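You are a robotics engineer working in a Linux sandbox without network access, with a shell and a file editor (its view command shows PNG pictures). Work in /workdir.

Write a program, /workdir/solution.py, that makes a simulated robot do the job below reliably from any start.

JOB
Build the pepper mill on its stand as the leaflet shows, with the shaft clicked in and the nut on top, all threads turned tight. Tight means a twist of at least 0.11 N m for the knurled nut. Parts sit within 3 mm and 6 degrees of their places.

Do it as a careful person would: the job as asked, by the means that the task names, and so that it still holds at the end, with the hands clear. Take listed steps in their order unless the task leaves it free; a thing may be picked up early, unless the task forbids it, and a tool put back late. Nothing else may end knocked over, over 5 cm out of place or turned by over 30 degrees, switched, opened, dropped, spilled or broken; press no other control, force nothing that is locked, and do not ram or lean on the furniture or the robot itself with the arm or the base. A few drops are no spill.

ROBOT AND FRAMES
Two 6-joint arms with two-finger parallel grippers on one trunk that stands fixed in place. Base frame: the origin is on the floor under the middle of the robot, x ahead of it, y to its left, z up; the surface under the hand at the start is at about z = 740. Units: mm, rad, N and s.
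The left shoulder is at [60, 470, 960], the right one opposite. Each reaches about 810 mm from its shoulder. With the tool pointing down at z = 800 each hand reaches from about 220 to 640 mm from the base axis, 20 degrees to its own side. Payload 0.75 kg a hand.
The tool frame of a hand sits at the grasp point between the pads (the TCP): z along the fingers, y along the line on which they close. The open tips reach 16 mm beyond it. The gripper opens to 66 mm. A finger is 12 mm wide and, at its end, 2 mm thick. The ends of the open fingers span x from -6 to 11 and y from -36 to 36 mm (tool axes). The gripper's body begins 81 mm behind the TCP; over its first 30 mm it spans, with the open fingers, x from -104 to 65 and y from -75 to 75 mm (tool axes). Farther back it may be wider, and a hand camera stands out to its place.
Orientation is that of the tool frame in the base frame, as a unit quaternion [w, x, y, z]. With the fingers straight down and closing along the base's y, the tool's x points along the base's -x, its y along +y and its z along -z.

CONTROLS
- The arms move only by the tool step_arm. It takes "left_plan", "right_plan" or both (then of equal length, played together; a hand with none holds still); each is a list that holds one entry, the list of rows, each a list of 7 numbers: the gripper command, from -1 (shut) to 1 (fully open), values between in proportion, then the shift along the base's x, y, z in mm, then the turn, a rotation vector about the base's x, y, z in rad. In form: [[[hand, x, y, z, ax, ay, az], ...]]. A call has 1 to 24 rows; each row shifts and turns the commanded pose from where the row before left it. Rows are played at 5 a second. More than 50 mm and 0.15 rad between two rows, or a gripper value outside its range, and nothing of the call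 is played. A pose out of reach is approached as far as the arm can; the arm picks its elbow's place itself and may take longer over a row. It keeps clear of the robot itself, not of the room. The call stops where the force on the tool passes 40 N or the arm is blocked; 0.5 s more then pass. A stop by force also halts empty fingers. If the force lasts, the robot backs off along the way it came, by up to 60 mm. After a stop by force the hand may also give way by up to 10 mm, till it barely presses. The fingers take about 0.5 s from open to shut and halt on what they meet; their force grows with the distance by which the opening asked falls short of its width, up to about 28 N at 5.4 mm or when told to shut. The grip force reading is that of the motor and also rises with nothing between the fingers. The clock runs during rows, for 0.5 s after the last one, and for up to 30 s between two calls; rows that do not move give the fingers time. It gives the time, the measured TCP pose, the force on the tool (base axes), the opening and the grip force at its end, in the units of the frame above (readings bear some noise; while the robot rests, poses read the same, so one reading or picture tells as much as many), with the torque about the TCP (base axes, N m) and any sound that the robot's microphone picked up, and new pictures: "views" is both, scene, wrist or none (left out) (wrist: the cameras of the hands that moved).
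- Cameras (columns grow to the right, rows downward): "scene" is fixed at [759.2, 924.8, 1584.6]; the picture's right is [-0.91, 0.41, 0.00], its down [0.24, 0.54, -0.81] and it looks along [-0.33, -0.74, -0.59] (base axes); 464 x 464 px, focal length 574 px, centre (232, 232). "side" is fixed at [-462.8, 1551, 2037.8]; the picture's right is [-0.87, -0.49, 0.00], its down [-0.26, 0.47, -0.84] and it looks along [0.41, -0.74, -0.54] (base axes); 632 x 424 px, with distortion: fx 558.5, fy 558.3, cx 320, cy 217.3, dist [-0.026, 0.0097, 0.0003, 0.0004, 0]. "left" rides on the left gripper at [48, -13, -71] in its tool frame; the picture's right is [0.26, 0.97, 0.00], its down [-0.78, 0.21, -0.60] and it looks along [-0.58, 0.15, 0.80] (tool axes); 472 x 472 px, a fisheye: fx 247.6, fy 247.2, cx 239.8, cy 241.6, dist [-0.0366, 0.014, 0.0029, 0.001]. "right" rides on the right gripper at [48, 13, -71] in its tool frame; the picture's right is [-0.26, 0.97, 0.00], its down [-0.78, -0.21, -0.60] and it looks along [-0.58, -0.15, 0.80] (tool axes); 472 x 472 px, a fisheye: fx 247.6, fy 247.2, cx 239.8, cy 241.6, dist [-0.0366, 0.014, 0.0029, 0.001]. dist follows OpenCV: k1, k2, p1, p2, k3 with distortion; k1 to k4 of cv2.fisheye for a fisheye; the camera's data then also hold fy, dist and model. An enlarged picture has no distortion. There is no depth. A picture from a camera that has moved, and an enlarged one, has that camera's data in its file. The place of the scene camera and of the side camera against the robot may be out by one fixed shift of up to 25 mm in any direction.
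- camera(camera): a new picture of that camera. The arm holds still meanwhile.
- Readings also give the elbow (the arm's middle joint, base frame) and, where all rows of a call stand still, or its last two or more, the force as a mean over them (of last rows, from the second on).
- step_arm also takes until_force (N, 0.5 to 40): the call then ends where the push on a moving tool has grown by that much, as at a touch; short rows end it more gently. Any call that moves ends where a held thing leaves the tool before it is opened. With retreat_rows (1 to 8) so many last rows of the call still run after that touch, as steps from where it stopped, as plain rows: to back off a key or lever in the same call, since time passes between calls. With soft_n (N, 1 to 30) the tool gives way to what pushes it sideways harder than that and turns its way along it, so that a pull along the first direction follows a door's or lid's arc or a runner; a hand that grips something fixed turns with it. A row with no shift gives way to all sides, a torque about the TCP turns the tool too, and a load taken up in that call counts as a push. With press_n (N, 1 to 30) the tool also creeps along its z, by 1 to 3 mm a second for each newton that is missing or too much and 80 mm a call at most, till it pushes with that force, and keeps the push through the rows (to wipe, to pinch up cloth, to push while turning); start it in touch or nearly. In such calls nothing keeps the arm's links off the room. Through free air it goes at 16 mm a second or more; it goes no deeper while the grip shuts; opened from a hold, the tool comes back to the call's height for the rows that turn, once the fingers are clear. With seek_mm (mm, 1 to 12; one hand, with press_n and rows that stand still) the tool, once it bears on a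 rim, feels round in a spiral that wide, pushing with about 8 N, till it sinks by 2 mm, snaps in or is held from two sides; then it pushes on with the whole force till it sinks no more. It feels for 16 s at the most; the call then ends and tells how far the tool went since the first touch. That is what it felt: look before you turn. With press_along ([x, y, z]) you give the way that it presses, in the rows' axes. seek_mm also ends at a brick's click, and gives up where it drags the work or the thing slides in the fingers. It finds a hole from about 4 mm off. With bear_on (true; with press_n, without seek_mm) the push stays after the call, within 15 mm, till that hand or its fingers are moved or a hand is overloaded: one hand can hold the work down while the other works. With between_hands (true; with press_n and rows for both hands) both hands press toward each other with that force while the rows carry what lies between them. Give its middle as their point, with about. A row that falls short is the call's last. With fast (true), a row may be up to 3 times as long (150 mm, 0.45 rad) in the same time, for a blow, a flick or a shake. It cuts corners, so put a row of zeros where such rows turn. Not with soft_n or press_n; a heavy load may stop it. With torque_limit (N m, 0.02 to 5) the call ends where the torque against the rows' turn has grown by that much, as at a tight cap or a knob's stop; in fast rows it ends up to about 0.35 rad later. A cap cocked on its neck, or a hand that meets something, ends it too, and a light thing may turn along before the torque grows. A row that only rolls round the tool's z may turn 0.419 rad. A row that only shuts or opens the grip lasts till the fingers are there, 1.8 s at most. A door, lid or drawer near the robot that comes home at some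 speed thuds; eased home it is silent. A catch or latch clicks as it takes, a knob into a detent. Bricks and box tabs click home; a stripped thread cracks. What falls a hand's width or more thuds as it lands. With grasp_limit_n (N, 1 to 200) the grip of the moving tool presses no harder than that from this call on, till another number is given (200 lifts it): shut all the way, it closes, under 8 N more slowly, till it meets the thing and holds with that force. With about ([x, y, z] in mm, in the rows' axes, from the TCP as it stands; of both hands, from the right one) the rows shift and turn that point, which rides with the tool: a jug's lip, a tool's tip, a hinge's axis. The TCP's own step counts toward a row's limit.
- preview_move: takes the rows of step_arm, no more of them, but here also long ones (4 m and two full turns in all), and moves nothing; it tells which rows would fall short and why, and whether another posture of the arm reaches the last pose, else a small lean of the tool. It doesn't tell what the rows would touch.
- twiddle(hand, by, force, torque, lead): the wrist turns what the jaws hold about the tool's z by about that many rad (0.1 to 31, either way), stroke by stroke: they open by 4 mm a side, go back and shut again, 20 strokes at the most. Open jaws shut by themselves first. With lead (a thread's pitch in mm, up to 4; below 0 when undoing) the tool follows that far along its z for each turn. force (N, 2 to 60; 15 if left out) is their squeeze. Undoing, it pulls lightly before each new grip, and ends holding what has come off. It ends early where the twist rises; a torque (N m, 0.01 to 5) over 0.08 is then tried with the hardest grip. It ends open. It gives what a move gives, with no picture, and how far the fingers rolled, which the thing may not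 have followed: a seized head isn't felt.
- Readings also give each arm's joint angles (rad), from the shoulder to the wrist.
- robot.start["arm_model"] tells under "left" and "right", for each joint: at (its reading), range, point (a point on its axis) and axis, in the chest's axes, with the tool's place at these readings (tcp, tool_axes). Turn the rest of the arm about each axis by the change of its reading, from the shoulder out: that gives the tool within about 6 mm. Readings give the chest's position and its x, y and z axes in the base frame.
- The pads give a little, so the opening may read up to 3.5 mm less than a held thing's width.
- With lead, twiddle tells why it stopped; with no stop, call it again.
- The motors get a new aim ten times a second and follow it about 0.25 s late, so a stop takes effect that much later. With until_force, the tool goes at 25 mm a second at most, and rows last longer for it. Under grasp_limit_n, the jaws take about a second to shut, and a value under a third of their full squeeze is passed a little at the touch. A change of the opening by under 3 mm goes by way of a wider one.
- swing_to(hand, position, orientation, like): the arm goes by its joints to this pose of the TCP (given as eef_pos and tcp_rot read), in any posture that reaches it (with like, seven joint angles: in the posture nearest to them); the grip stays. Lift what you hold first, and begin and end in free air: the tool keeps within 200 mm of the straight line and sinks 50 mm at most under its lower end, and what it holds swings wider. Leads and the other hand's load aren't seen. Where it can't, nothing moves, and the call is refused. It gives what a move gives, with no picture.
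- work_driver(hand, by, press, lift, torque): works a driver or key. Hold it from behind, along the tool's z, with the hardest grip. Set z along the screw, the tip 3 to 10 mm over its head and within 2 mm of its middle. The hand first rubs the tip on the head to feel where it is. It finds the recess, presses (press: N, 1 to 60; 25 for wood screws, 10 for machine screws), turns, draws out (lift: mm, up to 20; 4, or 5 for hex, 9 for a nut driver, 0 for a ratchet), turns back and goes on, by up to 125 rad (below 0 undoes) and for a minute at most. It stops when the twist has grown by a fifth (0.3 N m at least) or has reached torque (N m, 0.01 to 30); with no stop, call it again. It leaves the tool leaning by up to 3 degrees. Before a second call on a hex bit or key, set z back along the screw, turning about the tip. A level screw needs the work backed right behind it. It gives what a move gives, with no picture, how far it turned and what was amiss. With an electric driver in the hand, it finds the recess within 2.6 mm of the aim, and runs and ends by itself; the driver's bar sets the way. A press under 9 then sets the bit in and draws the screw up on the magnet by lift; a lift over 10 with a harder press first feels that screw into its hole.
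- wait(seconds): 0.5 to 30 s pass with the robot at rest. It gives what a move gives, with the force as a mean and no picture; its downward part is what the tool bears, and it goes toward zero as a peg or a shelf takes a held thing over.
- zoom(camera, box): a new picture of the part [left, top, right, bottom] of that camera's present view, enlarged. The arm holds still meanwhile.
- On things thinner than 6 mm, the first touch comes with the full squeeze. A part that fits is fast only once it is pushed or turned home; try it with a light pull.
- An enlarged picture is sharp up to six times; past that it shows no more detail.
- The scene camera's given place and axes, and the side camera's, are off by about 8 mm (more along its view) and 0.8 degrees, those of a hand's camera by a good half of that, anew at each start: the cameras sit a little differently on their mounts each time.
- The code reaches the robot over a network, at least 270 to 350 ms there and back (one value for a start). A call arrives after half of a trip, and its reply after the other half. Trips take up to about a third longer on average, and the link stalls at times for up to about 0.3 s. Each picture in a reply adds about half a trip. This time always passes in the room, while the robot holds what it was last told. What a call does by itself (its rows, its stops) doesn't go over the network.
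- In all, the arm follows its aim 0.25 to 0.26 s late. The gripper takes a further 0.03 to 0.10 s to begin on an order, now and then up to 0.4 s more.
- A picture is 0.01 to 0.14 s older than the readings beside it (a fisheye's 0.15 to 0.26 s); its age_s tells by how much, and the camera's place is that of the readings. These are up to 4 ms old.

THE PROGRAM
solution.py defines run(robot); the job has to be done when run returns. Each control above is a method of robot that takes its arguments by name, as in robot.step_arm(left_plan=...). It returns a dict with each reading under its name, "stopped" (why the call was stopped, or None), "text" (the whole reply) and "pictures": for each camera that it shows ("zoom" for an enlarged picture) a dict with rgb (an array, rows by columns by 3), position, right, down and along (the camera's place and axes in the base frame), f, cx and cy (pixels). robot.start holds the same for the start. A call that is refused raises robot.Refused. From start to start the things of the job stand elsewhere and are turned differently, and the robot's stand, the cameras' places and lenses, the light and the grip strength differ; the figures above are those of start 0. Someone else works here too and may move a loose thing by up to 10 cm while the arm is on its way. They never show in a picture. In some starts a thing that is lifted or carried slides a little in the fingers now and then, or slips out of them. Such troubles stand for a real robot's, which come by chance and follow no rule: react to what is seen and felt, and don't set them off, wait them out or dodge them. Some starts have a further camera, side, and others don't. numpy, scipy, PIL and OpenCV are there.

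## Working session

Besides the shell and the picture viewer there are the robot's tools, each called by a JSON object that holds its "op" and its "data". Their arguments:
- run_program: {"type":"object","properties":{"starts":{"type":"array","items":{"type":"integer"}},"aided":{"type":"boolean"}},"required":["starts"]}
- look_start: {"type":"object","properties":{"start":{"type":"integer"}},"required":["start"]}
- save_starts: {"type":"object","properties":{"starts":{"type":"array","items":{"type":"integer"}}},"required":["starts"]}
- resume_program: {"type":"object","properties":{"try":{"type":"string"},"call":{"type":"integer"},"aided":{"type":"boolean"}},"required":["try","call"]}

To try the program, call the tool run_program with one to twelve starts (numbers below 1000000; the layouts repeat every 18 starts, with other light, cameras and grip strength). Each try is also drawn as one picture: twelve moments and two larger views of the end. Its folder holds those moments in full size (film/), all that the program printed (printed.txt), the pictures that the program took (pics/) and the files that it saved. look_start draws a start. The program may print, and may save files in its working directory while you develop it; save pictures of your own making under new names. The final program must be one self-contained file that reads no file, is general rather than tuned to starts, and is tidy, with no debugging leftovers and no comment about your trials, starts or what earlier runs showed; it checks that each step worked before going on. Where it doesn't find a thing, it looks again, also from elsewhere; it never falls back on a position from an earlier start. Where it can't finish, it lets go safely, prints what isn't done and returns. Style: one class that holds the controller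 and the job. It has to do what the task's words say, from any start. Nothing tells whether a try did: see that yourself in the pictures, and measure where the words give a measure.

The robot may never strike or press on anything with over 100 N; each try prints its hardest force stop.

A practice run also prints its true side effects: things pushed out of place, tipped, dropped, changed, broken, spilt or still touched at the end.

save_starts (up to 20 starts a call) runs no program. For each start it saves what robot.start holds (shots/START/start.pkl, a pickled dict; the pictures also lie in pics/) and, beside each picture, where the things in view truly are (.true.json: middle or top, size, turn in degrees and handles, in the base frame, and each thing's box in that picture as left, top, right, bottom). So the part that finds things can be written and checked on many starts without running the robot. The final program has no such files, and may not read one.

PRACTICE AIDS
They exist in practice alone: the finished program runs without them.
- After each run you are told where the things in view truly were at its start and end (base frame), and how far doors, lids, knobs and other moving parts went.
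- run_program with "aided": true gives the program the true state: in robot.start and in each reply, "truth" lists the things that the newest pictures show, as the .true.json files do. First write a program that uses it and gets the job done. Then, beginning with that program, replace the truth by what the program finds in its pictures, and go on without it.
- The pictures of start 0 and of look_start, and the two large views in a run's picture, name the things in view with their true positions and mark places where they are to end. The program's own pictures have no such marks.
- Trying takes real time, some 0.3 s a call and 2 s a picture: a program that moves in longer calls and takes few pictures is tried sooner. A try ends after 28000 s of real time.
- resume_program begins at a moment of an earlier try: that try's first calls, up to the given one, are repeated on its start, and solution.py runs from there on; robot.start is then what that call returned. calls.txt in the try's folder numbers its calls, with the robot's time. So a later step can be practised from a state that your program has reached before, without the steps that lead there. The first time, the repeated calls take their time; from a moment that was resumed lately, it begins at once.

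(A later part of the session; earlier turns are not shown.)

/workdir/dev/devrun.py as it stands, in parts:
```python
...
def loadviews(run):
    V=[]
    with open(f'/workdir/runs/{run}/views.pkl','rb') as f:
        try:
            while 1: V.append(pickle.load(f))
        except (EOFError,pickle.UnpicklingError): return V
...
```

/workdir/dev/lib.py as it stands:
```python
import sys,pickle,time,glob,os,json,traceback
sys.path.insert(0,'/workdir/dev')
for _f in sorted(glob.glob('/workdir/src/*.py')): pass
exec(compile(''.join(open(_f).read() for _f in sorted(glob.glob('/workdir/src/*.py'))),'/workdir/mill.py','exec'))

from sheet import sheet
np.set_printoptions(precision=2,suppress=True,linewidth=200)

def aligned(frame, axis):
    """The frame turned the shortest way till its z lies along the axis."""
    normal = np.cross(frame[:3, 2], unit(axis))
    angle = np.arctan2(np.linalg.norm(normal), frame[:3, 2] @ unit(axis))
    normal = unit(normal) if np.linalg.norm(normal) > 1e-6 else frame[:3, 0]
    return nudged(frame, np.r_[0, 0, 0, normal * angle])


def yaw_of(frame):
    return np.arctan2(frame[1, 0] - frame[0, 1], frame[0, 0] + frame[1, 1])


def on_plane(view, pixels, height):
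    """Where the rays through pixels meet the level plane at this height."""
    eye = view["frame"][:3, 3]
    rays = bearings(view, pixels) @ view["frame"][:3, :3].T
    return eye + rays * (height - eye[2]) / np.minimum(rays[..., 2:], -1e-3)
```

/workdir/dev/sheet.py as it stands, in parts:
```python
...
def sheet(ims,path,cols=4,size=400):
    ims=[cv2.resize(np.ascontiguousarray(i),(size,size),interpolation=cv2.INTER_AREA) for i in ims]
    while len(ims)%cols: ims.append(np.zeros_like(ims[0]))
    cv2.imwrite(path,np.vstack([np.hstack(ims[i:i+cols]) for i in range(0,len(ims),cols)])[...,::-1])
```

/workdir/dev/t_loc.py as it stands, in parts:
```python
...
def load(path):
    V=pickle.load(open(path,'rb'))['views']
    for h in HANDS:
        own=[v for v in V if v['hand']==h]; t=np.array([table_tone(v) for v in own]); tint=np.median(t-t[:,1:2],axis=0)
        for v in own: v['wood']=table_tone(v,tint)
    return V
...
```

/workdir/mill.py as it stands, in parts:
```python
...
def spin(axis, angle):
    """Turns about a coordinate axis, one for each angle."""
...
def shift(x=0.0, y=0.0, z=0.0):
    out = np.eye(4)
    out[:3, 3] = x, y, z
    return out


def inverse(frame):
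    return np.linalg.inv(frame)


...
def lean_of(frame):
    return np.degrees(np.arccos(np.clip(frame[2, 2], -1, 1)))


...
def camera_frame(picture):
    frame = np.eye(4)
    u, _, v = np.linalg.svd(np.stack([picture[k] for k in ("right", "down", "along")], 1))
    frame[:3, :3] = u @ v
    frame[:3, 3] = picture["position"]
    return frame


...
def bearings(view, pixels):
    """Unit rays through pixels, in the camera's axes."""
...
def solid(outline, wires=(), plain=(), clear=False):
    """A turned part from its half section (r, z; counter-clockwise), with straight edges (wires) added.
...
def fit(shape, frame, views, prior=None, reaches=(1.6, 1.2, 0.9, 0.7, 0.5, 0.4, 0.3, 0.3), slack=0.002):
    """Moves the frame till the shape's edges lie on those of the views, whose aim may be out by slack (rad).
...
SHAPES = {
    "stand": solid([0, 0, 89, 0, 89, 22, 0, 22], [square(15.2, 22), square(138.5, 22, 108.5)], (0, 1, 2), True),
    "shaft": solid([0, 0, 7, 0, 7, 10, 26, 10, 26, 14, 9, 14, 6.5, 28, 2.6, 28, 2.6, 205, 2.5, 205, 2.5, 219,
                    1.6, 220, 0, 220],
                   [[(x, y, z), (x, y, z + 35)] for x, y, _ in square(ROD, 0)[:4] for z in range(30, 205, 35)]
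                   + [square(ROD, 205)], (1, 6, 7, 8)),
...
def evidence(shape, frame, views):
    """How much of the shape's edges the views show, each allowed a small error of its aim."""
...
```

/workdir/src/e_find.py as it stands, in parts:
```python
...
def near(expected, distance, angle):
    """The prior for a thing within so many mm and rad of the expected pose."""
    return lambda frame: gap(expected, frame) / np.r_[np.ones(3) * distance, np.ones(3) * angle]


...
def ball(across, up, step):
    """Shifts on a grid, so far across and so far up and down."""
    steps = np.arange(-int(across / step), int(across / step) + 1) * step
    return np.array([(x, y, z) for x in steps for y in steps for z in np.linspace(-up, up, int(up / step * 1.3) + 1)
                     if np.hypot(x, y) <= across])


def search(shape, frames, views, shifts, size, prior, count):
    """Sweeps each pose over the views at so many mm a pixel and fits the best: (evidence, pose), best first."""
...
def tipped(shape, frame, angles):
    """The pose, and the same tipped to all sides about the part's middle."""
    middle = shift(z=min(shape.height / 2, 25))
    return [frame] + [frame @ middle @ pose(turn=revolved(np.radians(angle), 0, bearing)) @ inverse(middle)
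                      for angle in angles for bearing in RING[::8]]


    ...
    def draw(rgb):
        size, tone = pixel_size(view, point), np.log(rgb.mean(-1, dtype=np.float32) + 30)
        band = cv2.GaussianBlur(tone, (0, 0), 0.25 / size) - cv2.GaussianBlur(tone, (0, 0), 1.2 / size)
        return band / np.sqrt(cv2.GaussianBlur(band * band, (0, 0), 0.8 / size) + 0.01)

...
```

View /workdir/v/a.png

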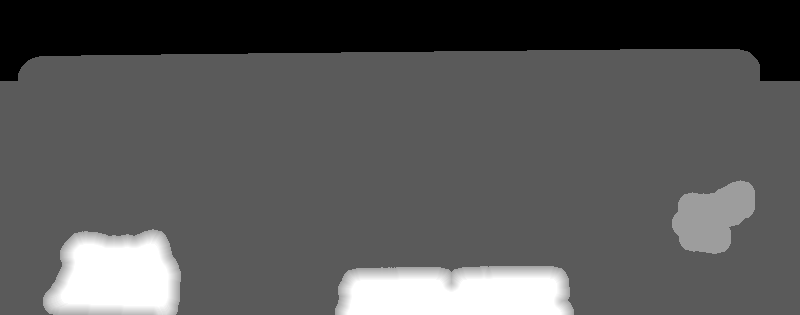

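```bash
cd /workdir && cat src/c_shape.py; sed -n 1,200p src/e_find.py
```

```text
# ------------------------------------------------------------------ shapes and their edges

GRAIN = 0.25
RING = np.linspace(0, 2 * np.pi, 64, endpoint=False)


# A finger's corners, from its pad outward: as the room that it needs, and as the camera sees it.
FINGER = np.array([(x, y, z) for z, *xs, thick in ((16.5, -3.3, 9.8, 3.5), (-62, -20, 29, 26))
                   for x in xs for y in (0, thick)])
FINGER_PLANES = np.unique(ConvexHull([(-2.3, 0, 16.3), (9.6, 0, 16.3), (-2.3, 1.8, 16.3), (9.6, 1.8, 16.3),
                                      (-19.5, 2.5, -62), (28, 11, -62), (-19.5, 32, -62), (28, 32, -62)]
                                     ).equations.round(4), axis=0)


def revolved(r, z, angle):
    return np.stack(np.broadcast_arrays(r * np.cos(angle), r * np.sin(angle), z), -1)


def square(width, z, depth=None):
    """The corners of a closed level rectangle round the axis."""
    x, y = width / 2, (depth or width) / 2
    return [(x, y, z), (-x, y, z), (-x, -y, z), (x, -y, z), (x, y, z)]


def solid(outline, wires=(), plain=(), clear=False):
    """A turned part from its half section (r, z; counter-clockwise), with straight edges (wires) added.

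    Sides of the section listed in plain hide what lies behind them but show no edge of their own.
    """
    outline = np.reshape(outline, (-1, 2)).astype(float)
    sides = np.roll(outline, -1, 0) - outline
    normals = unit(sides[:, ::-1] * [1, -1])
    sharp = (normals * np.roll(normals, 1, 0)).sum(1) < 0.82
    blended = unit(normals + np.roll(normals, 1, 0))
    skin = []
    for k, side in enumerate(sides):
        if k not in plain and max(outline[k, 0], outline[k, 0] + side[0]) > 0:
            ends = [normals[k] if sharp[n] else blended[n] for n in (k, (k + 1) % len(sides))]
            spacing = np.clip(outline[:, 0].max() / 10, 0.6, 2)
            share = np.linspace(0, 1, int(np.linalg.norm(side) / spacing) + 2)[:, None]
            skin.append(np.hstack([outline[k] + share * side, unit(ends[0] * (1 - share) + ends[1] * share),
                                   k + 0 * share]))
    edges, tangents = [np.zeros((0, 3))], [np.zeros((0, 3))]
    for k, (r, z) in enumerate(outline):
        if sharp[k] and r > 0 and not {k, (k - 1) % len(sides)} & set(plain):
            around = RING[::1 if r > 9 else 2]
            edges.append(revolved(r, z, around))
            tangents.append(revolved(1, 0, around + np.pi / 2))
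    for wire in wires:
        for a, b in itertools.pairwise(np.array(wire, float)):
            count = int(np.clip(np.linalg.norm(b - a) / 1.2, 2, 40))
            edges.append(a + (b - a) * np.linspace(0.12, 0.88, count)[:, None])
            tangents.append(np.tile(unit(b - a), (count, 1)))
    radius, height = outline.max(0)
    section = np.zeros((int(height / GRAIN) + 6, int(radius / GRAIN) + 4), np.uint8)
    cv2.fillPoly(section, [np.round((outline / GRAIN + [0, 2]) * 16).astype(np.int32)], 1, shift=4)
    section = cv2.erode(section, np.ones((5, 5))).astype(bool) & (not clear)
    return SimpleNamespace(outline=outline, radius=radius, height=height, section=section, wired=len(wires) > 0,
                           skin=np.vstack(skin + [np.zeros((0, 5))]), edges=np.vstack(edges),
                           tangents=np.vstack(tangents))


def hidden_by(shape, frame, points, eye):
    """Which points the shape hides from the eye."""
    local, eye = apply(inverse(frame), points), apply(inverse(frame), eye)
    rays = unit(eye - local)
    top = (shape.height * (rays[:, 2] > 0) - local[:, 2]) / (rays[:, 2] + 1e-9)
    flat = (rays[:, :2] ** 2).sum(1) + 1e-9
    nearest = -(local[:, :2] * rays[:, :2]).sum(1) / flat
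    chord = np.sqrt(np.maximum(nearest ** 2 - ((local[:, :2] ** 2).sum(1) - shape.radius ** 2) / flat, 0))
    first = np.maximum.reduce([nearest - chord, top - shape.height / (np.abs(rays[:, 2]) + 1e-9), 0 * top + 0.6])
    last = np.maximum(np.minimum(nearest + chord, top), first)
    steps = first[:, None] + (last - first)[:, None] * np.linspace(0, 1, 28) ** 1.5
    x, y, z = (local[:, k, None] + rays[:, k, None] * steps for k in range(3))
    rows, columns = shape.section.shape
    return shape.section[np.clip(z / GRAIN + 2.5, 0, rows - 1).astype(int),
                         np.minimum(np.sqrt(x * x + y * y) / GRAIN + 0.5, columns - 1).astype(int)].any(1)


def behind_fingers(view, points):
    """Which points the fingers of the hand that took the view hide."""
    back = inverse(view["tool"])
    local, eye = apply(back, points), apply(back, view["frame"][:3, 3])
    hidden = np.zeros(local.shape[:-1], bool)
    for side in (1, -1):
        normals = FINGER_PLANES[:, :3] * [1, side, 1]
        levels = FINGER_PLANES[:, 3] - FINGER_PLANES[:, 1] * (view["opening"] / 2 + 0.5 + 0.8 * side)
        near, far = normals @ eye + levels, local @ normals.T + levels
        cut = near / (near - far + 1e-9)
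        hidden |= np.where(far < near, cut, 0).max(-1) < np.where(far >= near, cut, 1).min(-1).clip(max=1)
    return hidden


def in_picture(view, pixels, border=3):
    return ((pixels > border) & (pixels < np.array(view["rgb"].shape[1::-1]) - 1 - border)).all(-1)


def in_sight(view, points):
    """Which points the view shows, clear of the fingers and of what they hold."""
    flat = np.reshape(points, (-1, 3))
    clear = in_picture(view, project(view, flat)) & ~behind_fingers(view, flat)
    clear &= np.linalg.norm(flat - view["frame"][:3, 3], axis=1) > 45
    for shape, frame in view.get("blockers", ()):
        clear &= ~hidden_by(shape, frame, flat, view["frame"][:3, 3])
    return clear.reshape(np.shape(points)[:-1])


def free_pixels(view):
    """A mask of the pixels that show the room and not the hand."""
    rows, columns = view["rgb"].shape[:2]
    rays = bearings(view, np.dstack(np.meshgrid(np.arange(2, columns, 4), np.arange(2, rows, 4))))
    points = apply(view["frame"], rays * 300)
    free = ~behind_fingers(view, points) & (apply(inverse(view["tool"]), points)[..., 2] > 0) & (rays[..., 2] > 0.45)
    return cv2.resize(cv2.erode(free.astype(np.uint8), np.ones((7, 7))), (columns, rows),
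                      interpolation=cv2.INTER_NEAREST)


def contour(shape, eye):
    """Points where the shape's skin turns away from the eye, and their tangents, in its own frame."""
    r, z, out, up, side = shape.skin.T
    distance, bearing = np.hypot(eye[0], eye[1]) + 1e-6, np.arctan2(eye[1], eye[0])
    level = up * (eye[2] - z) - out * r
    cosine = -level / (out * distance + 1e-9)
    rows = np.flatnonzero(np.abs(cosine) < 1)
    facing = level[:, None] + out[:, None] * distance * np.cos(RING)
    k, n = np.nonzero((facing[:-1] * facing[1:] < 0) & (side[:-1] == side[1:])[:, None])
    share = (facing[k, n] / (facing[k, n] - facing[k + 1, n]))[:, None]
    spots = np.vstack([shape.skin[rows], shape.skin[rows], shape.skin[k] * (1 - share) + shape.skin[k + 1] * share])
    angles = bearing + np.r_[np.arccos(cosine[rows]), -np.arccos(cosine[rows]), RING[n]]
    points = revolved(spots[:, 0], spots[:, 1], angles)
    return points, unit(np.cross(revolved(spots[:, 2], spots[:, 3], angles), eye - points))


def visible_edges(shape, frame, view):
    """The edges that the view should show: points (base frame), their pixels and their normals there."""
    eye = view["frame"][:3, 3]
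    points, tangents = contour(shape, apply(inverse(frame), eye))
    points = apply(frame, np.vstack([points, shape.edges]))
    tangents = np.vstack([tangents, shape.tangents]) @ frame[:3, :3].T
    keep = in_sight(view, points) & (np.abs((unit(points - eye) * tangents).sum(1)) < 0.97)
    keep[keep] = ~hidden_by(shape, frame, points[keep], eye)
    points, pixels = points[keep], project(view, points[keep])
    along = unit(project(view, points + 0.05 * tangents[keep]) - pixels)
    return points, pixels, along[:, ::-1] * [1, -1]


# ------------------------------------------------------------------ fitting shapes to pictures


def redrawn(view, key, draw, factor=1.0):
    """The view with its picture changed by draw, and scaled by the factor."""
    if key not in view:
        view[key] = {k: v for k, v in view.items() if isinstance(k, str) and k not in ("slopes", "maps")}
        view[key].update({k: view[k] * factor for k in ("f", "fy", "cx", "cy") if k in view}, rgb=draw(view["rgb"]))
    return view[key]


def shrunk(view, point, size):
    """The view at about so many mm a pixel at this point."""
    factor = 2 ** (round(3 * np.log2(pixel_size(view, point) / size)) / 3)
    return view if factor > 0.75 else redrawn(view, ("shrunk", factor), lambda rgb: cv2.resize(
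        rgb, None, fx=factor, fy=factor, interpolation=cv2.INTER_AREA), factor)


def slopes_of(view):
    """The colour gradients of a view, in hundredths of what counts as a faint edge."""
    if "slopes" not in view:
        tone = cv2.GaussianBlur(np.log(view["rgb"].astype(np.float32) + 30), (0, 0), 1.0)
        slopes = [cv2.Sobel(tone, -1, n, 1 - n) for n in (1, 0)]
        faint = 2.5 * np.median(np.sqrt(sum((s * s).sum(-1) for s in slopes))) + 0.03
        view["slopes"] = [(s * (100 / faint)).astype(np.int16) for s in slopes]
    return view["slopes"]


def edge_strength(by_x, by_y, nx, ny):
    """How strongly the gradients speak for an edge with this normal; 1 for a faint one."""
    power = ((by_x * nx + by_y * ny) ** 2).sum(-1) - 2 * ((by_y * nx - by_x * ny) ** 2).sum(-1)
    return np.maximum(power, 0) / 10000


def edge_pull(view, pixels, normals, reach):
    """For each edge point, how far along its normal (pixels) the picture's edge lies, and how surely."""
    steps = np.arange(-int(2.5 * reach) - 2, int(2.5 * reach) + 3)
    spots = pixels[:, None] + steps[:, None] * normals[:, None]
    power = edge_strength(*(sample(s, spots) for s in slopes_of(view)), *normals.T[:, :, None, None])
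    before, here, after = (np.sqrt(power[:, k:power.shape[1] - 2 + k]) for k in range(3))
    peak = (here > before) & (here >= after)
    offset = steps[1:-1] + peak * (after - before) / (4 * here - 2 * before - 2 * after + 1e-6)
    weight = peak * here ** 2 / (1 + here ** 2) * np.exp(-0.5 * (offset / reach) ** 2)
    sure = weight.max(1)
    weight = weight * np.sqrt(here)
    return (weight * offset).sum(1) / (weight.sum(1) + 1e-9), sure


def pixel_size(view, point):
    return np.linalg.norm(point - view["frame"][:3, 3], axis=-1) / view["f"]


def fit(shape, frame, views, prior=None, reaches=(1.6, 1.2, 0.9, 0.7, 0.5, 0.4, 0.3, 0.3), slack=0.002):
    """Moves the frame till the shape's edges lie on those of the views, whose aim may be out by slack (rad).

    The prior gives, for a frame, its misfits in units of their tolerance. The search reaches so many mm,
    round by round. Gives the frame and the share of its edges that the views bear out.
    """
    probes = np.diag([0.05, 0.05, 0.05, 0.002, 0.002, 0.002])
    stiffness = np.repeat([1 / (slack * view["f"]) ** 2 for view in views], 2)
    aims, shares = np.zeros(len(stiffness)), []
    for reach in reaches:
        normal, pull = np.diag(np.r_[0.01, 0.01, 0.01, 8, 8, 8, stiffness]), np.r_[np.zeros(6), -stiffness * aims]
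        moves = np.array([nudged(frame, probe) for probe in probes])
        shares = []
        for n, view in enumerate(views):
            points, pixels, normals = visible_edges(shape, frame, view)
            if len(points) < 12:
                continue
            size = pixel_size(view, points.mean(0))
            offset, sure = edge_pull(view, pixels + aims[2 * n:2 * n + 2], normals, max(reach / size, 0.9))
            slope = np.zeros((len(points), len(pull)))
            moved = project(view, apply(moves @ inverse(frame), points)) - pixels
            slope[:, :6] = (moved * normals).sum(-1).T / np.diag(probes)
            slope[:, 6 + 2 * n:8 + 2 * n] = normals
            weight = sure * min(1, 60 / len(points)) / (0.2 + (0.15 / size) ** 2)
            normal += slope.T @ (slope * weight[:, None])
            pull += 1.4 * slope.T @ (weight * offset)
            shares.append(sure)
        if prior is not None:
            misfit = np.atleast_1d(prior(frame))
            slope = (np.array([np.atleast_1d(prior(move)) for move in moves]) - misfit).T / np.diag(probes)
            normal[:6, :6] += slope.T @ slope
            pull[:6] -= slope.T @ misfit
        step = np.linalg.solve(normal, pull)
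        frame, aims = nudged(frame, step[:6]), aims + step[6:]
    return frame, float(np.concatenate(shares).mean()) if shares else 0.0


def edge_maps(view):
    """For eight directions of the normal, how surely (in per cent) each pixel lies on such an edge."""
    if "maps" not in view:
        maps = []
        for angle in np.arange(8, dtype=np.float32) * np.float32(np.pi / 8):
            power = edge_strength(*slopes_of(view), np.cos(angle), np.sin(angle))
            strength = power / (0.6 + power)
            maps.append(strength - 0.8 * cv2.GaussianBlur(strength, (0, 0), 6))
        view["maps"] = np.rint(100 * np.array(maps)).astype(np.int8)
    return view["maps"]


def sweep(shape, frame, views, shifts, doubt=30):
    """How well the views bear out the shape's edges at each of these shifts of the frame.

    So many edge points (doubt) are counted as missing, so that a pose that shows more edges wins.
    """
    total, count = np.zeros(len(shifts)), 0
    for view in views:
        points, pixels, normals = visible_edges(shape, frame, view)
        if len(points) == 0:
            continue
        middle = points.mean(0)
        moved = np.rint(project(view, middle + shifts) - project(view, middle)).astype(np.int32)
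        pixels, maps = np.rint(pixels).astype(np.int32), edge_maps(view)
        layer = np.rint(np.arctan2(normals[:, 1], normals[:, 0]) * 8 / np.pi).astype(np.int32) % 8
        rows, columns = maps.shape[1:]
        start = np.unique((layer * rows + pixels[:, 1]) * columns + pixels[:, 0])
        some = start[::len(start) // 110 + 1, None]
        total += maps.take(some + (moved[:, 1] * columns + moved[:, 0]), mode="clip").mean(0) * len(start)
        count += len(start)
    return total / (count + doubt) / 100


# ------------------------------------------------------------------ finding the parts


def middle_of(shape, frame):
    return apply(frame, [0, 0, min(shape.height / 2, 25)])


def lowest(shape, frame):
    """The height of the part's lowest point; of a long part, that of its heavy end."""
    r, z = shape.outline[shape.outline[:, 1] < 60].T
    return (frame[2, 3] + z * frame[2, 2] - r * np.hypot(*frame[2, :2])).min()


def resting_poses(name):
    """Lists of the ways in which a part may rest, its middle over the origin: the likely ones first."""
    shape = SHAPES[name]

    def ways(tilts, bearings, floors, yaws=(0,)):
        frames = []
        for tilt, bearing, floor, yaw in itertools.product(tilts, RING[::64 // bearings], floors, yaws):
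            frame = spin(2, bearing) @ spin(1, np.radians(tilt)) @ spin(2, np.radians(yaw))
            frames.append(shift(*-middle_of(shape, frame)[:2], TABLE + floor - lowest(shape, frame)) @ frame)
        return frames

    if name == "stand":
        return [ways([0], 1, [0], range(0, 180, 4))]
    standing = ways([0], 1, [0, BOARD], (0, 30, 60) if name == "shaft" else (0,))
    if name == "shaft":
        return [standing, ways([93, 100, 108], 64, [0]) + ways([95], 64, [BOARD]) + ways([25, 50], 32, [0])]
    if name == "spring":
        return [standing, [frame for frame in ways([90], 32, [0, BOARD]) if frame[1, 2] > -0.01]]
    slopes = np.degrees(np.arcsin(np.minimum(BOARD / shape.radius * np.array([0.6, 0.9]), 0.7)))
    return [standing + ways(slopes, 8, [0]) + ways([180], 1, [0, BOARD]),
            ways([90] + RIM_TILTS.get(name, []), 16, [0, BOARD]) + ways(180 - slopes, 8, [0])]


def at_rest(shape, frame, rise):
    """The misfit of a part against the table or the board under it, both raised by so much."""
    low = lowest(shape, frame) - TABLE - rise
    return (low - BOARD * (low > BOARD / 2)) / 2.5


def level_at(height):
    """The prior for a thing that lies flat at this height."""
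    return lambda frame: np.r_[(frame[2, 3] - height) / 1.5, frame[:2, 2] / 0.002]


def near(expected, distance, angle):
    """The prior for a thing within so many mm and rad of the expected pose."""
    return lambda frame: gap(expected, frame) / np.r_[np.ones(3) * distance, np.ones(3) * angle]


def best_views(views, spot, count):
    """The views that show this spot most sharply."""
    around = spot + revolved(25, 0, RING[::16])
    views = [view for view in views if in_sight(view, around).sum() >= 3]
    return sorted(views, key=lambda view: pixel_size(view, spot))[:count]


def locate(name, spot, views, frames, within, coarse=1.4):
    """The best fit of a part near the spot, starting from these poses. Gives its match and its frame."""
    shape, rise = SHAPES[name], (STAND - BOARD) * (spot[2] > TABLE + STAND)
    shifts, small = ball(within, 0, coarse), [shrunk(view, spot, coarse) for view in views]
    patches = spot + shifts[:, None] + revolved(np.array([[0.3], [0.7]]) * shape.radius, 0, RING[::8]).reshape(-1, 3)
    tint = np.mean([colour_miss(name, tones(view, project(view, patches))) < 7 for view in small], axis=(0, 2))
    guesses = []
    for frame in frames:
        frame = shift(spot[0], spot[1], rise) @ frame
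        scores = sweep(shape, frame, small, shifts) + 0.2 * tint
        guesses.append((scores.max(), shift(*shifts[scores.argmax()]) @ frame))
    fits = [fit(shape, frame, views, lambda f: at_rest(shape, f, rise), (1.8, 1.4, 1.0, 0.7, 0.5))[0]
            for _, frame in sorted(guesses, key=lambda guess: -guess[0])[:5 if name == "shaft" else 3]]
    return max(((match(name, frame, views, False), frame) for frame in fits), key=lambda result: result[0])


def evidence(shape, frame, views):
    """How much of the shape's edges the views show, each allowed a small error of its aim."""
    total = 0.0
    for view in views:
        view = shrunk(view, frame[:3, 3], 0.25)
        steps = np.arange(-2, 3) * max(pixel_size(view, frame[:3, 3]), 0.25)
        nearby = np.array([(x, y, 0) for x in steps for y in steps]) @ view["frame"][:3, :3].T
        total += sweep(shape, frame, [view], nearby, 100).max()
    return total / len(views)


def best_turn(shape, frame, views, prior):
    """Finds how a part with a square hole or rod is turned about its axis."""
    frames = [frame @ spin(2, yaw) for yaw in np.radians(np.arange(-45, 45, 7.5))]
    frames.sort(key=lambda frame: -evidence(shape, frame, views))
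    frames = [fit(shape, frame, views, prior, (0.7, 0.5, 0.4, 0.3, 0.3))[0] for frame in frames[:3]]
    return max(frames, key=lambda frame: evidence(shape, frame, views))


def ball(across, up, step):
    """Shifts on a grid, so far across and so far up and down."""
    steps = np.arange(-int(across / step), int(across / step) + 1) * step
    return np.array([(x, y, z) for x in steps for y in steps for z in np.linspace(-up, up, int(up / step * 1.3) + 1)
                     if np.hypot(x, y) <= across])


def search(shape, frames, views, shifts, size, prior, count):
    """Sweeps each pose over the views at so many mm a pixel and fits the best: (evidence, pose), best first."""
    small = [shrunk(view, middle_of(shape, frames[0]), size) for view in views]
    finer = [shrunk(view, middle_of(shape, frames[0]), size / 2) for view in views]
    guesses = []
    for frame in frames:
        scores = sweep(shape, frame, small, shifts, 150)
        guesses.append((scores.max(), shift(*shifts[scores.argmax()]) @ frame))
    fits = [fit(shape, frame, finer, prior, np.array([2, 1.5, 1.1, 0.8, 0.6, 0.5]) * size)[0]
            for _, frame in sorted(guesses, key=lambda guess: -guess[0])[:count]]
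    return sorted(((evidence(shape, frame, views), frame) for frame in fits), key=lambda result: -result[0])


def refit(shape, frames, views, prior, across, up, slack=0.0004):
    """The best fit near these poses, of which the first is the expected one: its evidence and its pose."""
    size = float(np.clip(shape.radius / 40, 0.25, 0.5))
    small = [shrunk(view, apply(frames[0], shape.outline[:, 1].max() * UP), size) for view in views]
    shifts, starts = ball(across, up, 1.6 * size), []
    for frame in frames:
        scores = sweep(shape, frame, small, shifts, 100)
        for _ in range(4):
            best = scores.argmax()
            starts.append((scores[best], shift(*shifts[best]) @ frame))
            scores[np.linalg.norm((shifts - shifts[best]) * [1, 1, 0.5], axis=1) < 1.5] = -1
    starts = frames[:1] + [frame for _, frame in sorted(starts, key=lambda start: -start[0])[:4]]
    reaches = np.array([3, 2.4, 1.8, 1.3, 1, 0.8, 0.7]) * size
    fits = [fit(shape, frame, views, prior, reaches, slack)[0] for frame in starts]
    results = [(evidence(shape, frame, views), frame) for frame in fits]
    return max(results, key=lambda result: result[0] - 0.003 * (prior(result[1]) ** 2).sum())


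def tipped(shape, frame, angles):
    """The pose, and the same tipped to all sides about the part's middle."""
    middle = shift(z=min(shape.height / 2, 25))
    return [frame] + [frame @ middle @ pose(turn=revolved(np.radians(angle), 0, bearing)) @ inverse(middle)
                      for angle in angles for bearing in RING[::8]]


def stripes_of(view, point):
    """The view's fine light and dark stripes, from -1 to 1."""
    def draw(rgb):
        size, tone = pixel_size(view, point), np.log(rgb.mean(-1, dtype=np.float32) + 30)
        band = cv2.GaussianBlur(tone, (0, 0), 0.25 / size) - cv2.GaussianBlur(tone, (0, 0), 1.2 / size)
        return band / np.sqrt(cv2.GaussianBlur(band * band, (0, 0), 0.8 / size) + 0.01)

    return redrawn(view, ("stripes",), draw)["rgb"]


def coil_match(frame, view, shifts):
    """How clearly the view shows the turns of the spring at each of these shifts of its pose."""
    eye, middle = apply(inverse(frame), view["frame"][:3, 3]), middle_of(SHAPES["spring"], frame)
    z, aside = (grid.ravel() for grid in np.meshgrid(np.arange(1, 20, 0.7), np.linspace(-1.25, 1.25, 11)))
    points = apply(frame, revolved(5.2, z, np.arctan2(eye[1], eye[0]) + aside))
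    wave = (np.exp(1j * (2 * np.pi * z / COIL_PITCH - aside)) * np.cos(0.6 * aside)).astype(np.complex64)
    seen, stripes = in_sight(view, points), stripes_of(view, middle)
    cells = np.rint(project(view, points[seen])).astype(int) @ [1, stripes.shape[1]]
    moves = np.rint(project(view, middle + shifts) - project(view, middle)).astype(int) @ [1, stripes.shape[1]]
    return np.abs(wave[seen] @ stripes.take(cells[:, None] + moves, mode="clip")) / np.abs(wave).sum()


def lying_coil(frames, views, shifts):
    """Of these poses and shifts of the lying spring, the one whose turns all views show best: (match, pose)."""
    scores = np.array([np.prod([coil_match(frame, view, shifts + COIL_RISE * UP) for view in views], axis=0)
                       for frame in frames])
    best, moved = np.unravel_index(scores.argmax(), scores.shape)
    return scores.max() ** (1 / len(views)), shift(*shifts[moved]) @ frames[best]


def measure(name, guess, views, rise, within=14.0):
    """The pose of a resting part from close views; it lies within so many mm of the guess."""
    shape, spot = SHAPES[name], middle_of(SHAPES[name], guess)
    size = float(np.clip(shape.radius / 16, 0.6, 0.9))
    frames = [guess] + [shift(*spot[:2], rise) @ frame for frame in sum(resting_poses(name), [])]
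    groups = [[frame for frame in frames if round(lean_of(frame) / 90) == attitude] for attitude in range(3)]

    def prior(frame):
        return at_rest(shape, frame, rise)

    if name == "spring":
        _, frame = lying_coil(groups[1], views, ball(within, 4, 1.2))
        score, frame = lying_coil(tipped(shape, frame, (3, 6)), views, ball(2, 2, 0.4))
        if score > 0.22:
            return frame
        groups = groups[:1]
    upright, shifts = [frame for frame in frames[1:] if lean_of(frame) < 1], ball(within, 4, 1.4 * size)
    results = search(shape, upright, views, shifts, size, lambda f: np.r_[prior(f), f[:2, 2] / 0.01], 4)[:1]
    for group in filter(None, groups):
        _, frame = search(shape, group, views, shifts, size, prior, 6)[0]
        score, frame = search(shape, tipped(shape, frame, (6, 12)), views, ball(4, 4, size), 0.8 * size, prior, 3)[0]
        results.append((score * (1 if lean_of(frame) < 60 else 0.7 if name == "window" else 0.85), frame))
    frame = max(results, key=lambda result: result[0])[1]
    square_lean = 90 * round(lean_of(frame) / 90)
    squarely = abs(lean_of(frame) - square_lean) < (20 if name == "spring" else 2 if name == "shaft" else 5)

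    def final_prior(f):
        return np.r_[prior(f), squarely * (f[2:3, 2] if square_lean == 90 else f[:2, 2]) / 0.004]

    frame, _ = fit(shape, frame, views, final_prior, (0.8, 0.6, 0.5, 0.4, 0.3, 0.3))
    return best_turn(shape, frame, views, final_prior) if name in KEYED else frame
```

```bash
cd /workdir && sed -n 200,262p src/e_find.py; grep -n "def draw" -A12 dev/prof.py; cat > dev/t_head.py <<'EOF'
from prof import *
def pic(run,n):
    p='/workdir/runs/%s/pics/%03d_zoom'%(run,n); v=json.load(open(p+'.json')); v['rgb']=cv2.imread(p+'.png')[...,::-1].copy()
    v['frame']=camera_frame(v); v['tool']=v['frame']@shift(z=-400); v['opening']=66; return v
if __name__=='__main__':
    outer=[24.3,4.5,26.9,12,27.9,19,27.2,27.5,24.6,34,20.4,40,14,44.3,9,46,4,46]
    S=solid([4,12,17,12,17,0,20,0]+outer,plain=(0,1,))
    ims=[]
    for n in (912,914,921,1040,1048,1050):
        v=pic('036_start73',n); c=on_plane(v,np.array(v['rgb'].shape[1::-1])/2,765.)
        F=shift(*c[:2],786)@spin(0,np.pi)
        sc,F=search(S,tipped(S,F,(5,)),[v],ball(14,12,1.2),0.8,near(F,20,0.1),4)[0]
        F,_=fit(S,F,[v],near(F,20,0.1))
        print(n,sc,F[:3,3],lean_of(F))
        im=v['rgb'].copy(); draw(v,S,F,im=im); ims.append(im)
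    sheet(ims,'v/a.png',3,500)
EOF
python3 dev/t_head.py
```

```text
    return best_turn(shape, frame, views, final_prior) if name in KEYED else frame


def pose_on_mill(name, shape, seat, views):
    """The pose of a part on the mill and its evidence; seated, unless the views speak clearly against that."""
    score, frame = refit(shape, [seat], views, near(seat, (4, 4, 2), 0.02), 5, 2, 0.002)
    frames = tipped(shape, seat @ shift(z=3), (8,)) + [seat @ shift(z=z) for z in (6, 13)]
    others = [refit(shape, frames, views, near(seat, 8, 0.03 if name == "spring" else 0.15), 5, 3, 0.002)]
    if max(score, others[0][0]) < 0.7 * GOOD_SCORES[name][1]:
        frames = tipped(shape, seat @ shift(z=8), (8, 16, 24))
        others += search(shape, frames, views, ball(14, 8, 1.2), 0.8, near(seat, 15, 0.4), 5)[:1]
    return max([(score, frame)] + others, key=lambda result: result[0] * (1.12 if result[1] is frame else 1))


def tones(view, pixels):
    """Brightness, redness and blueness of pixels, against those of the table."""
    tone = np.log(sample(view["rgb"], pixels) + 8.0) - view["wood"]
    return np.stack([tone[..., 1], tone[..., 0] - tone[..., 1], tone[..., 2] - tone[..., 1]], -1)


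def all_tones(view):
    return tones(view, np.dstack(np.indices(view["rgb"].shape[:2])[::-1]))


def greyness(view):
    """How surely each pixel shows grey metal and not wood."""
    tone = all_tones(view)
    return np.clip((tone[..., 2] - tone[..., 1] - 0.08) / 0.2, 0, 1) * np.clip(2 * tone[..., 0] + 1.8, 0, 1)


def colour_of(shape, frame, views):
    """The part's usual tones in the views."""
    r, z = shape.skin[:, :2].T if len(shape.skin) else (np.array([20.0, 35.0, 50.0]), np.full(3, shape.height))
    points = apply(frame, revolved(r[:, None], z[:, None], RING[::4]).reshape(-1, 3))
    found = [np.zeros((0, 3))]
    for view in views:
        seen = in_sight(view, points) & ~hidden_by(shape, frame, points, view["frame"][:3, 3])
        if seen.any():
            found.append(tones(view, project(view, points[seen])[None])[0])
    return np.median(np.vstack(found), axis=0) if len(found) > 1 else np.full(3, 9.0)


def table_tone(view, tint=None):
    """The logarithm of the table's colour in this view; the tint is that of the camera's other views."""
    spots = np.dstack(np.meshgrid(np.arange(300, 700, 6), np.arange(-700, 700, 6), TABLE)).reshape(-1, 3)
    pixels = project(view, spots[in_sight(view, spots)])
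    if len(pixels) < 200:
        pixels = np.argwhere(free_pixels(view))[::20, ::-1]
    tone = np.log(sample(view["rgb"], pixels[None, :30000])[0] + 8.0)
    chroma = tone - tone[:, 1:2]
    tint = np.median(chroma, axis=0) if tint is None else tint
    woody = np.argsort(np.abs(chroma - tint).sum(1))[:len(tone) // 4 + 1]
    return tint + np.median(tone[woody, 1])


def colour_miss(name, tone):
    *usual, doubt = COLOURS[name]
    spread = np.array([0.2, 0.03, 0.035]) + np.abs(usual) * [0, 0.15, 0.15]
    return (((tone - usual) / (spread * doubt)) ** 2).sum(-1)


def wood_round(shape, frame, views):
    """The share of wood, or of the stand's top, round a part: a print or a cloth shows little of it."""
3:def draw(v,shape,frame,k=1,color=(0,255,0),im=None):
4-    if im is None: im=cv2.resize((255*(v['rgb']/255.)**.75).astype(np.uint8),None,fx=k,fy=k,interpolation=cv2.INTER_CUBIC)
5-    P,px,n=visible_edges(shape,frame,v)
6-    for p in (px+.5)*k-.5: cv2.circle(im,tuple(np.round(p*8).astype(int).tolist()),7,color,-1,cv2.LINE_AA,3)
7-    return im
8-G={
9-'foot':[16.7,0,27.5,0,28,4,28.1,14,28.2,25,27.4,32,25.7,35,23.5,36,20.3,36,20.3,40,19.3,41,16.7,41],
10-'band':[16.5,5,21,5,21,0,25,0,26.8,3,27.5,7,26.8,11,25,14,20.5,14,20.5,18.2,19.7,19,16.5,19],
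11-'waist':[16.5,5,21,5,21,0,26.5,0,24.3,10,23.3,22.5,24.3,35,26.5,45,20.5,45,20.5,49.2,19.7,50,16.5,50],
12-'window':[16.5,5,21,5,21,0,27,0,27,24,20.5,24,20.5,29,16.5,29],
13-'shoulder':[16.5,5,21,5,21,0,26.5,0,27.7,5,28,10,27,18,25,25,23,29,21.5,30,16.5,30],
14-'head':[4,5,14,5,14,0,21,0,25.5,7,27.7,14,28,20,26.3,28,22.5,35,17,41,10,44.7,4,46],
15-'bush':[4,0,16.2,0,16.2,9,19.5,9,19.5,15.5,19,16,4,16],
912 0.31037878787878787 [472.4  -99.83 782.18] 178.89427576164917
914 0.33112582486177994 [477.   -96.45 788.28] 177.54646234645955
921 0.265546875 [470.84 -86.54 788.87] 179.64688945105675
1040 0.3229483973630371 [ 474.1  -100.37  786.78] 177.87394681277598
1048 0.30640916257071316 [ 470.24 -103.01  782.12] 178.83685141807987
1050 0.31034553307569906 [474.98 -99.59 788.27] 177.82538757780145
```

View /workdir/v/a.png

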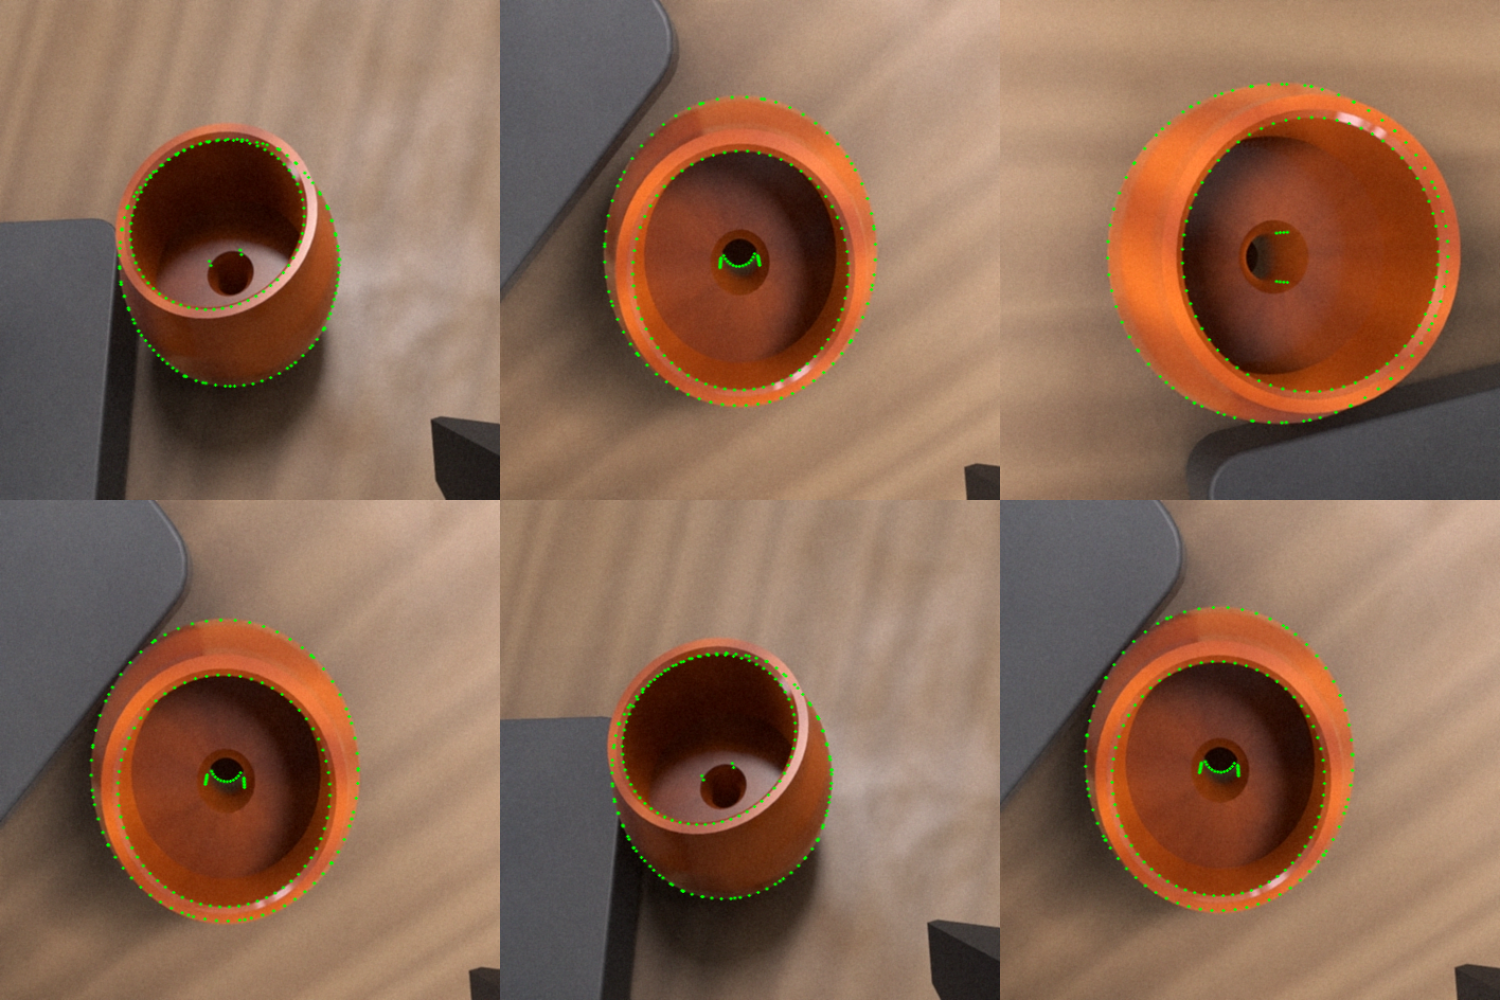

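```bash
cd /workdir && cat > dev/t_head2.py <<'EOF'
from t_head import *
from devrun import loadviews
def make(p):
    ri,ro,d1,r2,d2,a,b=p
    return solid([4,d2+r2-4,r2,d2,ri,d1,ri,0,ro,0,a,4.5,b,12,27.9,19,27.2,27.5,24.6,34,20.4,40,14,44.3,9,46,4,46])
p=np.array([20,23,19,5.5,24,25,27.]); S=make(p); D=[]
for n in (912,914,921,1040,1048,1050):
    v=pic('036_start73',n); c=on_plane(v,np.array(v['rgb'].shape[1::-1])/2,765.)
    F=shift(*c[:2],786)@spin(0,np.pi)
    D.append([v,search(S,tipped(S,F,(5,)),[v],ball(14,12,1.2),0.8,near(F,20,0.1),4)[0][1]])
for run in ('037_start73','035_start39','035_start40','035_start52'):
    for v in loadviews(run):
        if v.get('tag')=='inspect' and v['fit'][0][0]=='head': D.append([v,v['fit'][0][1]])
def score(S,keep=False):
    t=[]
    for d in D:
        F,s=fit(S,d[1],[d[0]],near(d[1],20,0.1),(0.6,0.4,0.3)); t.append(s)
        if keep: d[1]=F
    return np.array(t)
print(score(SHAPES['head']))
best=score(S,True).sum(); t0=time.time()
for step in (1.5,1,0.5,0.3):
    for k in range(len(p)):
        for sg in (1,-1):
            while time.time()-t0<100:
                q=p.copy(); q[k]+=sg*step*(1 if k in(2,4) else .5); s=score(make(q)).sum()
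                if s<=best: break
                p,best=q,s
    best=score(make(p),True).sum(); print(p,best)
S=make(p); print(score(S))
sheet([draw(v,S,F,im=v['rgb'].copy()) for v,F in D[:3]+D[6:11]],'v/a.png',4,420)
EOF
python3 dev/t_head2.py
```

```text
[0.39 0.45 0.46 0.48 0.46 0.47 0.67 0.76 0.77 0.75 0.63 0.75 0.77 0.81]
[20.   23.75 20.5   4.75 24.   25.   27.  ] 10.117015632498727
[20.   23.25 20.5   4.25 24.   24.5  27.  ] 10.655371220173366
[20.   23.25 20.5   4.25 24.   24.5  27.  ] 10.657537943522673
[19.85 23.25 20.2   4.25 24.   24.5  26.85] 10.721583763303876
[0.66 0.77 0.74 0.79 0.65 0.79 0.76 0.8  0.79 0.72 0.77 0.79 0.81 0.87]
```

View /workdir/v/a.png

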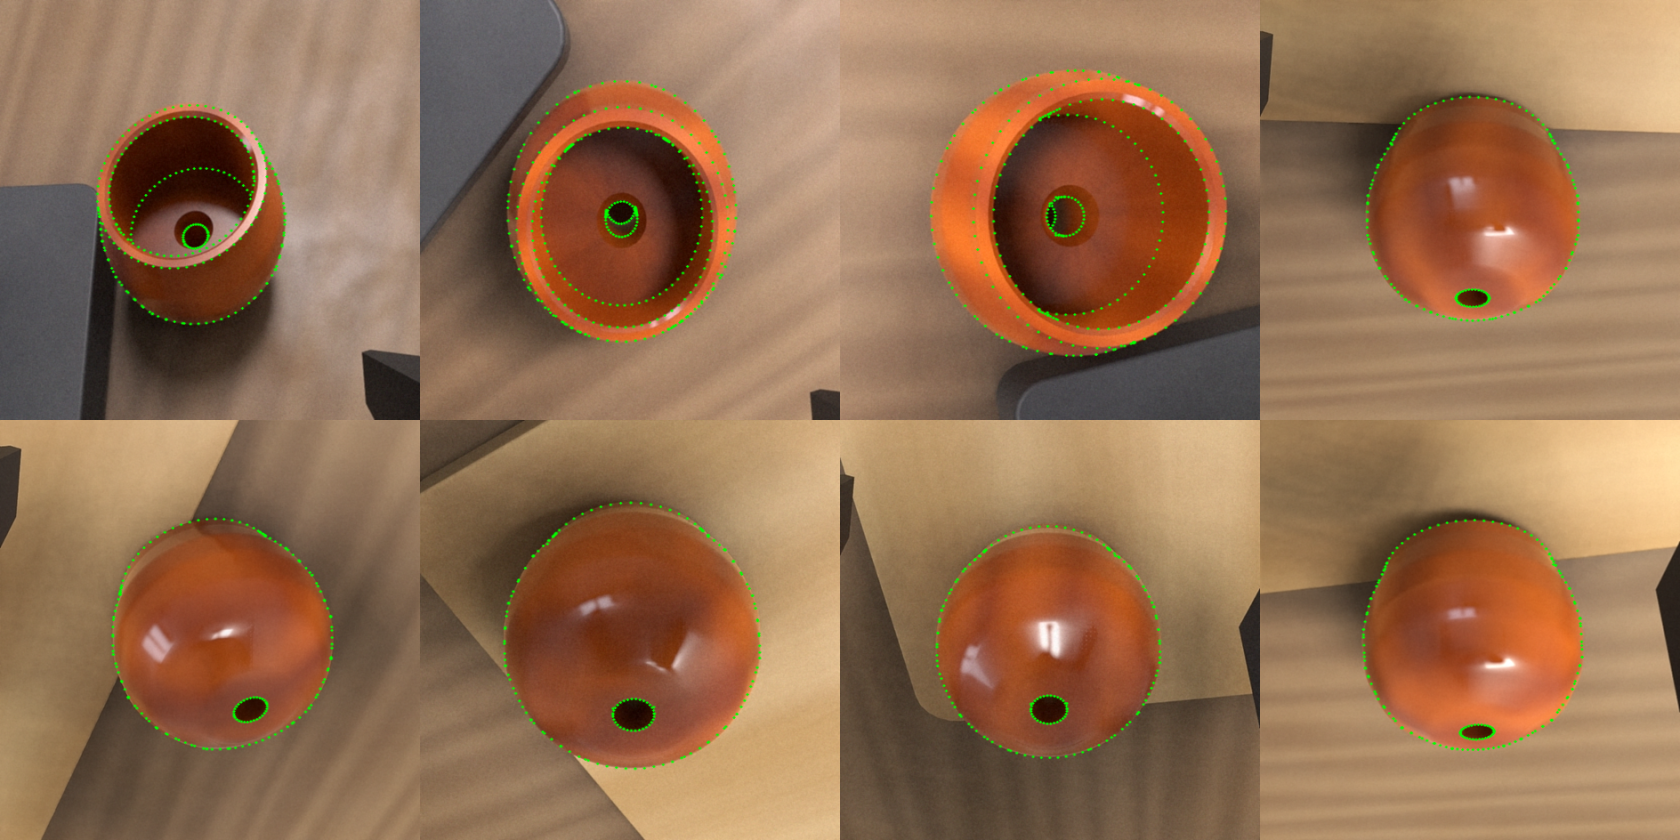

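```bash
cd /workdir && cat > dev/t_head3.py <<'EOF'
from t_head import *
from devrun import loadviews
Z=[0,4.5,12,19,27.5,34,40,44.3,46]
def make(p):
    return solid([4,24,p[0],20.2,20,20.2,20,0]+[x for r,z in zip(p[1:],Z) for x in (r,z)]+[4,46])
p=np.array([6.2,23.2,24.5,26.85,27.9,27.2,24.6,20.4,14,9]); S=make(p); D=[]
for n in (912,914,921,1048):
    v=pic('036_start73',n); c=on_plane(v,np.array(v['rgb'].shape[1::-1])/2,765.)
    F=shift(*c[:2],786)@spin(0,np.pi)
    D.append([v,search(S,tipped(S,F,(5,)),[v],ball(14,12,1.2),0.8,near(F,20,0.1),4)[0][1]])
for run in ('037_start73','035_start39','035_start40','035_start52','035_start54','035_start62','035_start74'):
    V=[v for v in loadviews(run) if v.get('tag') in('inspect','seat','in hand') and v['fit'][0][0]=='head']
    D+=[[v,v['fit'][0][1]] for v in (V[0],V[3],V[-2])]
def score(S,keep=False):
    t=[]
    for d in D:
        F,s=fit(S,d[1],[d[0]],near(d[1],20,0.1),(0.5,0.3)); t.append(s)
        if keep: d[1]=F
    return np.array(t)
print(score(SHAPES['head']).sum())
score(S,True); best=score(S,True).sum(); t0=time.time(); print(best)
for step in (0.5,0.25,0.25,0.12):
    for k in range(len(p)):
        for sg in (1,-1):
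            while time.time()-t0<70:
                q=p.copy(); q[k]+=sg*step; s=score(make(q)).sum()
                if s<=best+.01: break
                p,best=q,s
    best=score(make(p),True).sum(); print(p,best)
S=make(p); print(score(S)); print('evidence old/new',np.mean([evidence(SHAPES['head'],F,[v]) for v,F in D[4:]]),np.mean([evidence(S,F,[v]) for v,F in D[4:]]))
ims=[]
for n in (630,636,643):
    v=pic('036_start73',n); ray=v['frame'][:3,:3]@bearings(v,np.array(v['rgb'].shape[1::-1])/2); c=v['frame'][:3,3]+ray*(150 if n==630 else 98)
    F=shift(*(c-[0,0,23]))
    for sh in (SHAPES['head'],S):
        sc,G=search(sh,tipped(sh,F,(8,16,24)),[v],ball(14,12,1.2),0.8,near(F,30,0.5),6)[0]
        G,_=fit(sh,G,[v],near(G,20,0.3)); L=inverse(v['frame'])@G
        print(n,'%.2f'%evidence(sh,G,[v]),G[:3,3],G[:3,2],lean_of(G),'cam',L[:3,3],L[:3,2])
    ims.append(draw(v,S,G,im=v['rgb'].copy()))
sheet(ims+[pic('036_start73',n)['rgb'] for n in (640,642)]+[draw(v,S,F,im=v['rgb'].copy()) for v,F in D[:3]],'v/a.png',4,400)
EOF
python3 dev/t_head3.py
```

```text
16.756188933775665
18.172829860378997
[ 6.7  23.2  24.5  26.85 27.9  27.2  24.6  20.4  12.5   9.  ] 18.55443424000439
[ 6.7  23.2  24.5  26.85 27.9  27.2  24.6  20.65 12.5   9.  ] 18.597604632856
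[ 6.7  23.2  24.5  26.85 27.9  27.2  24.6  20.65 12.75  9.  ] 18.61058227781778
[ 6.7  23.32 24.5  26.85 27.9  27.2  24.6  20.65 12.75  9.  ] 18.667742980471093
[0.58 0.71 0.65 0.59 0.81 0.84 0.77 0.79 0.74 0.67 0.83 0.79 0.69 0.82 0.76 0.69 0.83 0.84 0.75 0.76 0.78 0.7  0.81 0.82 0.64]
evidence old/new 0.2816827512635025 0.30478643646198267
630 0.31 [551.19 245.02 745.81] [0.28 0.02 0.96] 16.34165407095039 cam [ -7.91 -12.27 166.26] [ 0.19 -0.13 -0.97]
630 0.31 [551.16 245.   745.82] [0.28 0.02 0.96] 16.36366584362461 cam [ -7.91 -12.24 166.26] [ 0.19 -0.13 -0.97]
636 0.29 [552.61 247.64 777.83] [0.27 0.02 0.96] 15.9516429946613 cam [  1.29  -5.54 104.14] [ 0.18 -0.14 -0.97]
636 0.31 [552.52 247.66 777.76] [0.28 0.02 0.96] 16.091042939175825 cam [  1.22  -5.47 104.21] [ 0.18 -0.14 -0.97]
643 0.31 [ 416.92 -149.49  979.81] [0.04 0.05 1.  ] 3.398448599438292 cam [  1.3   -5.71 104.13] [ 0.17 -0.12 -0.98]
643 0.28 [ 416.93 -149.4   979.71] [0.04 0.04 1.  ] 3.2676183944723727 cam [  1.2   -5.66 104.21] [ 0.18 -0.12 -0.98]
```

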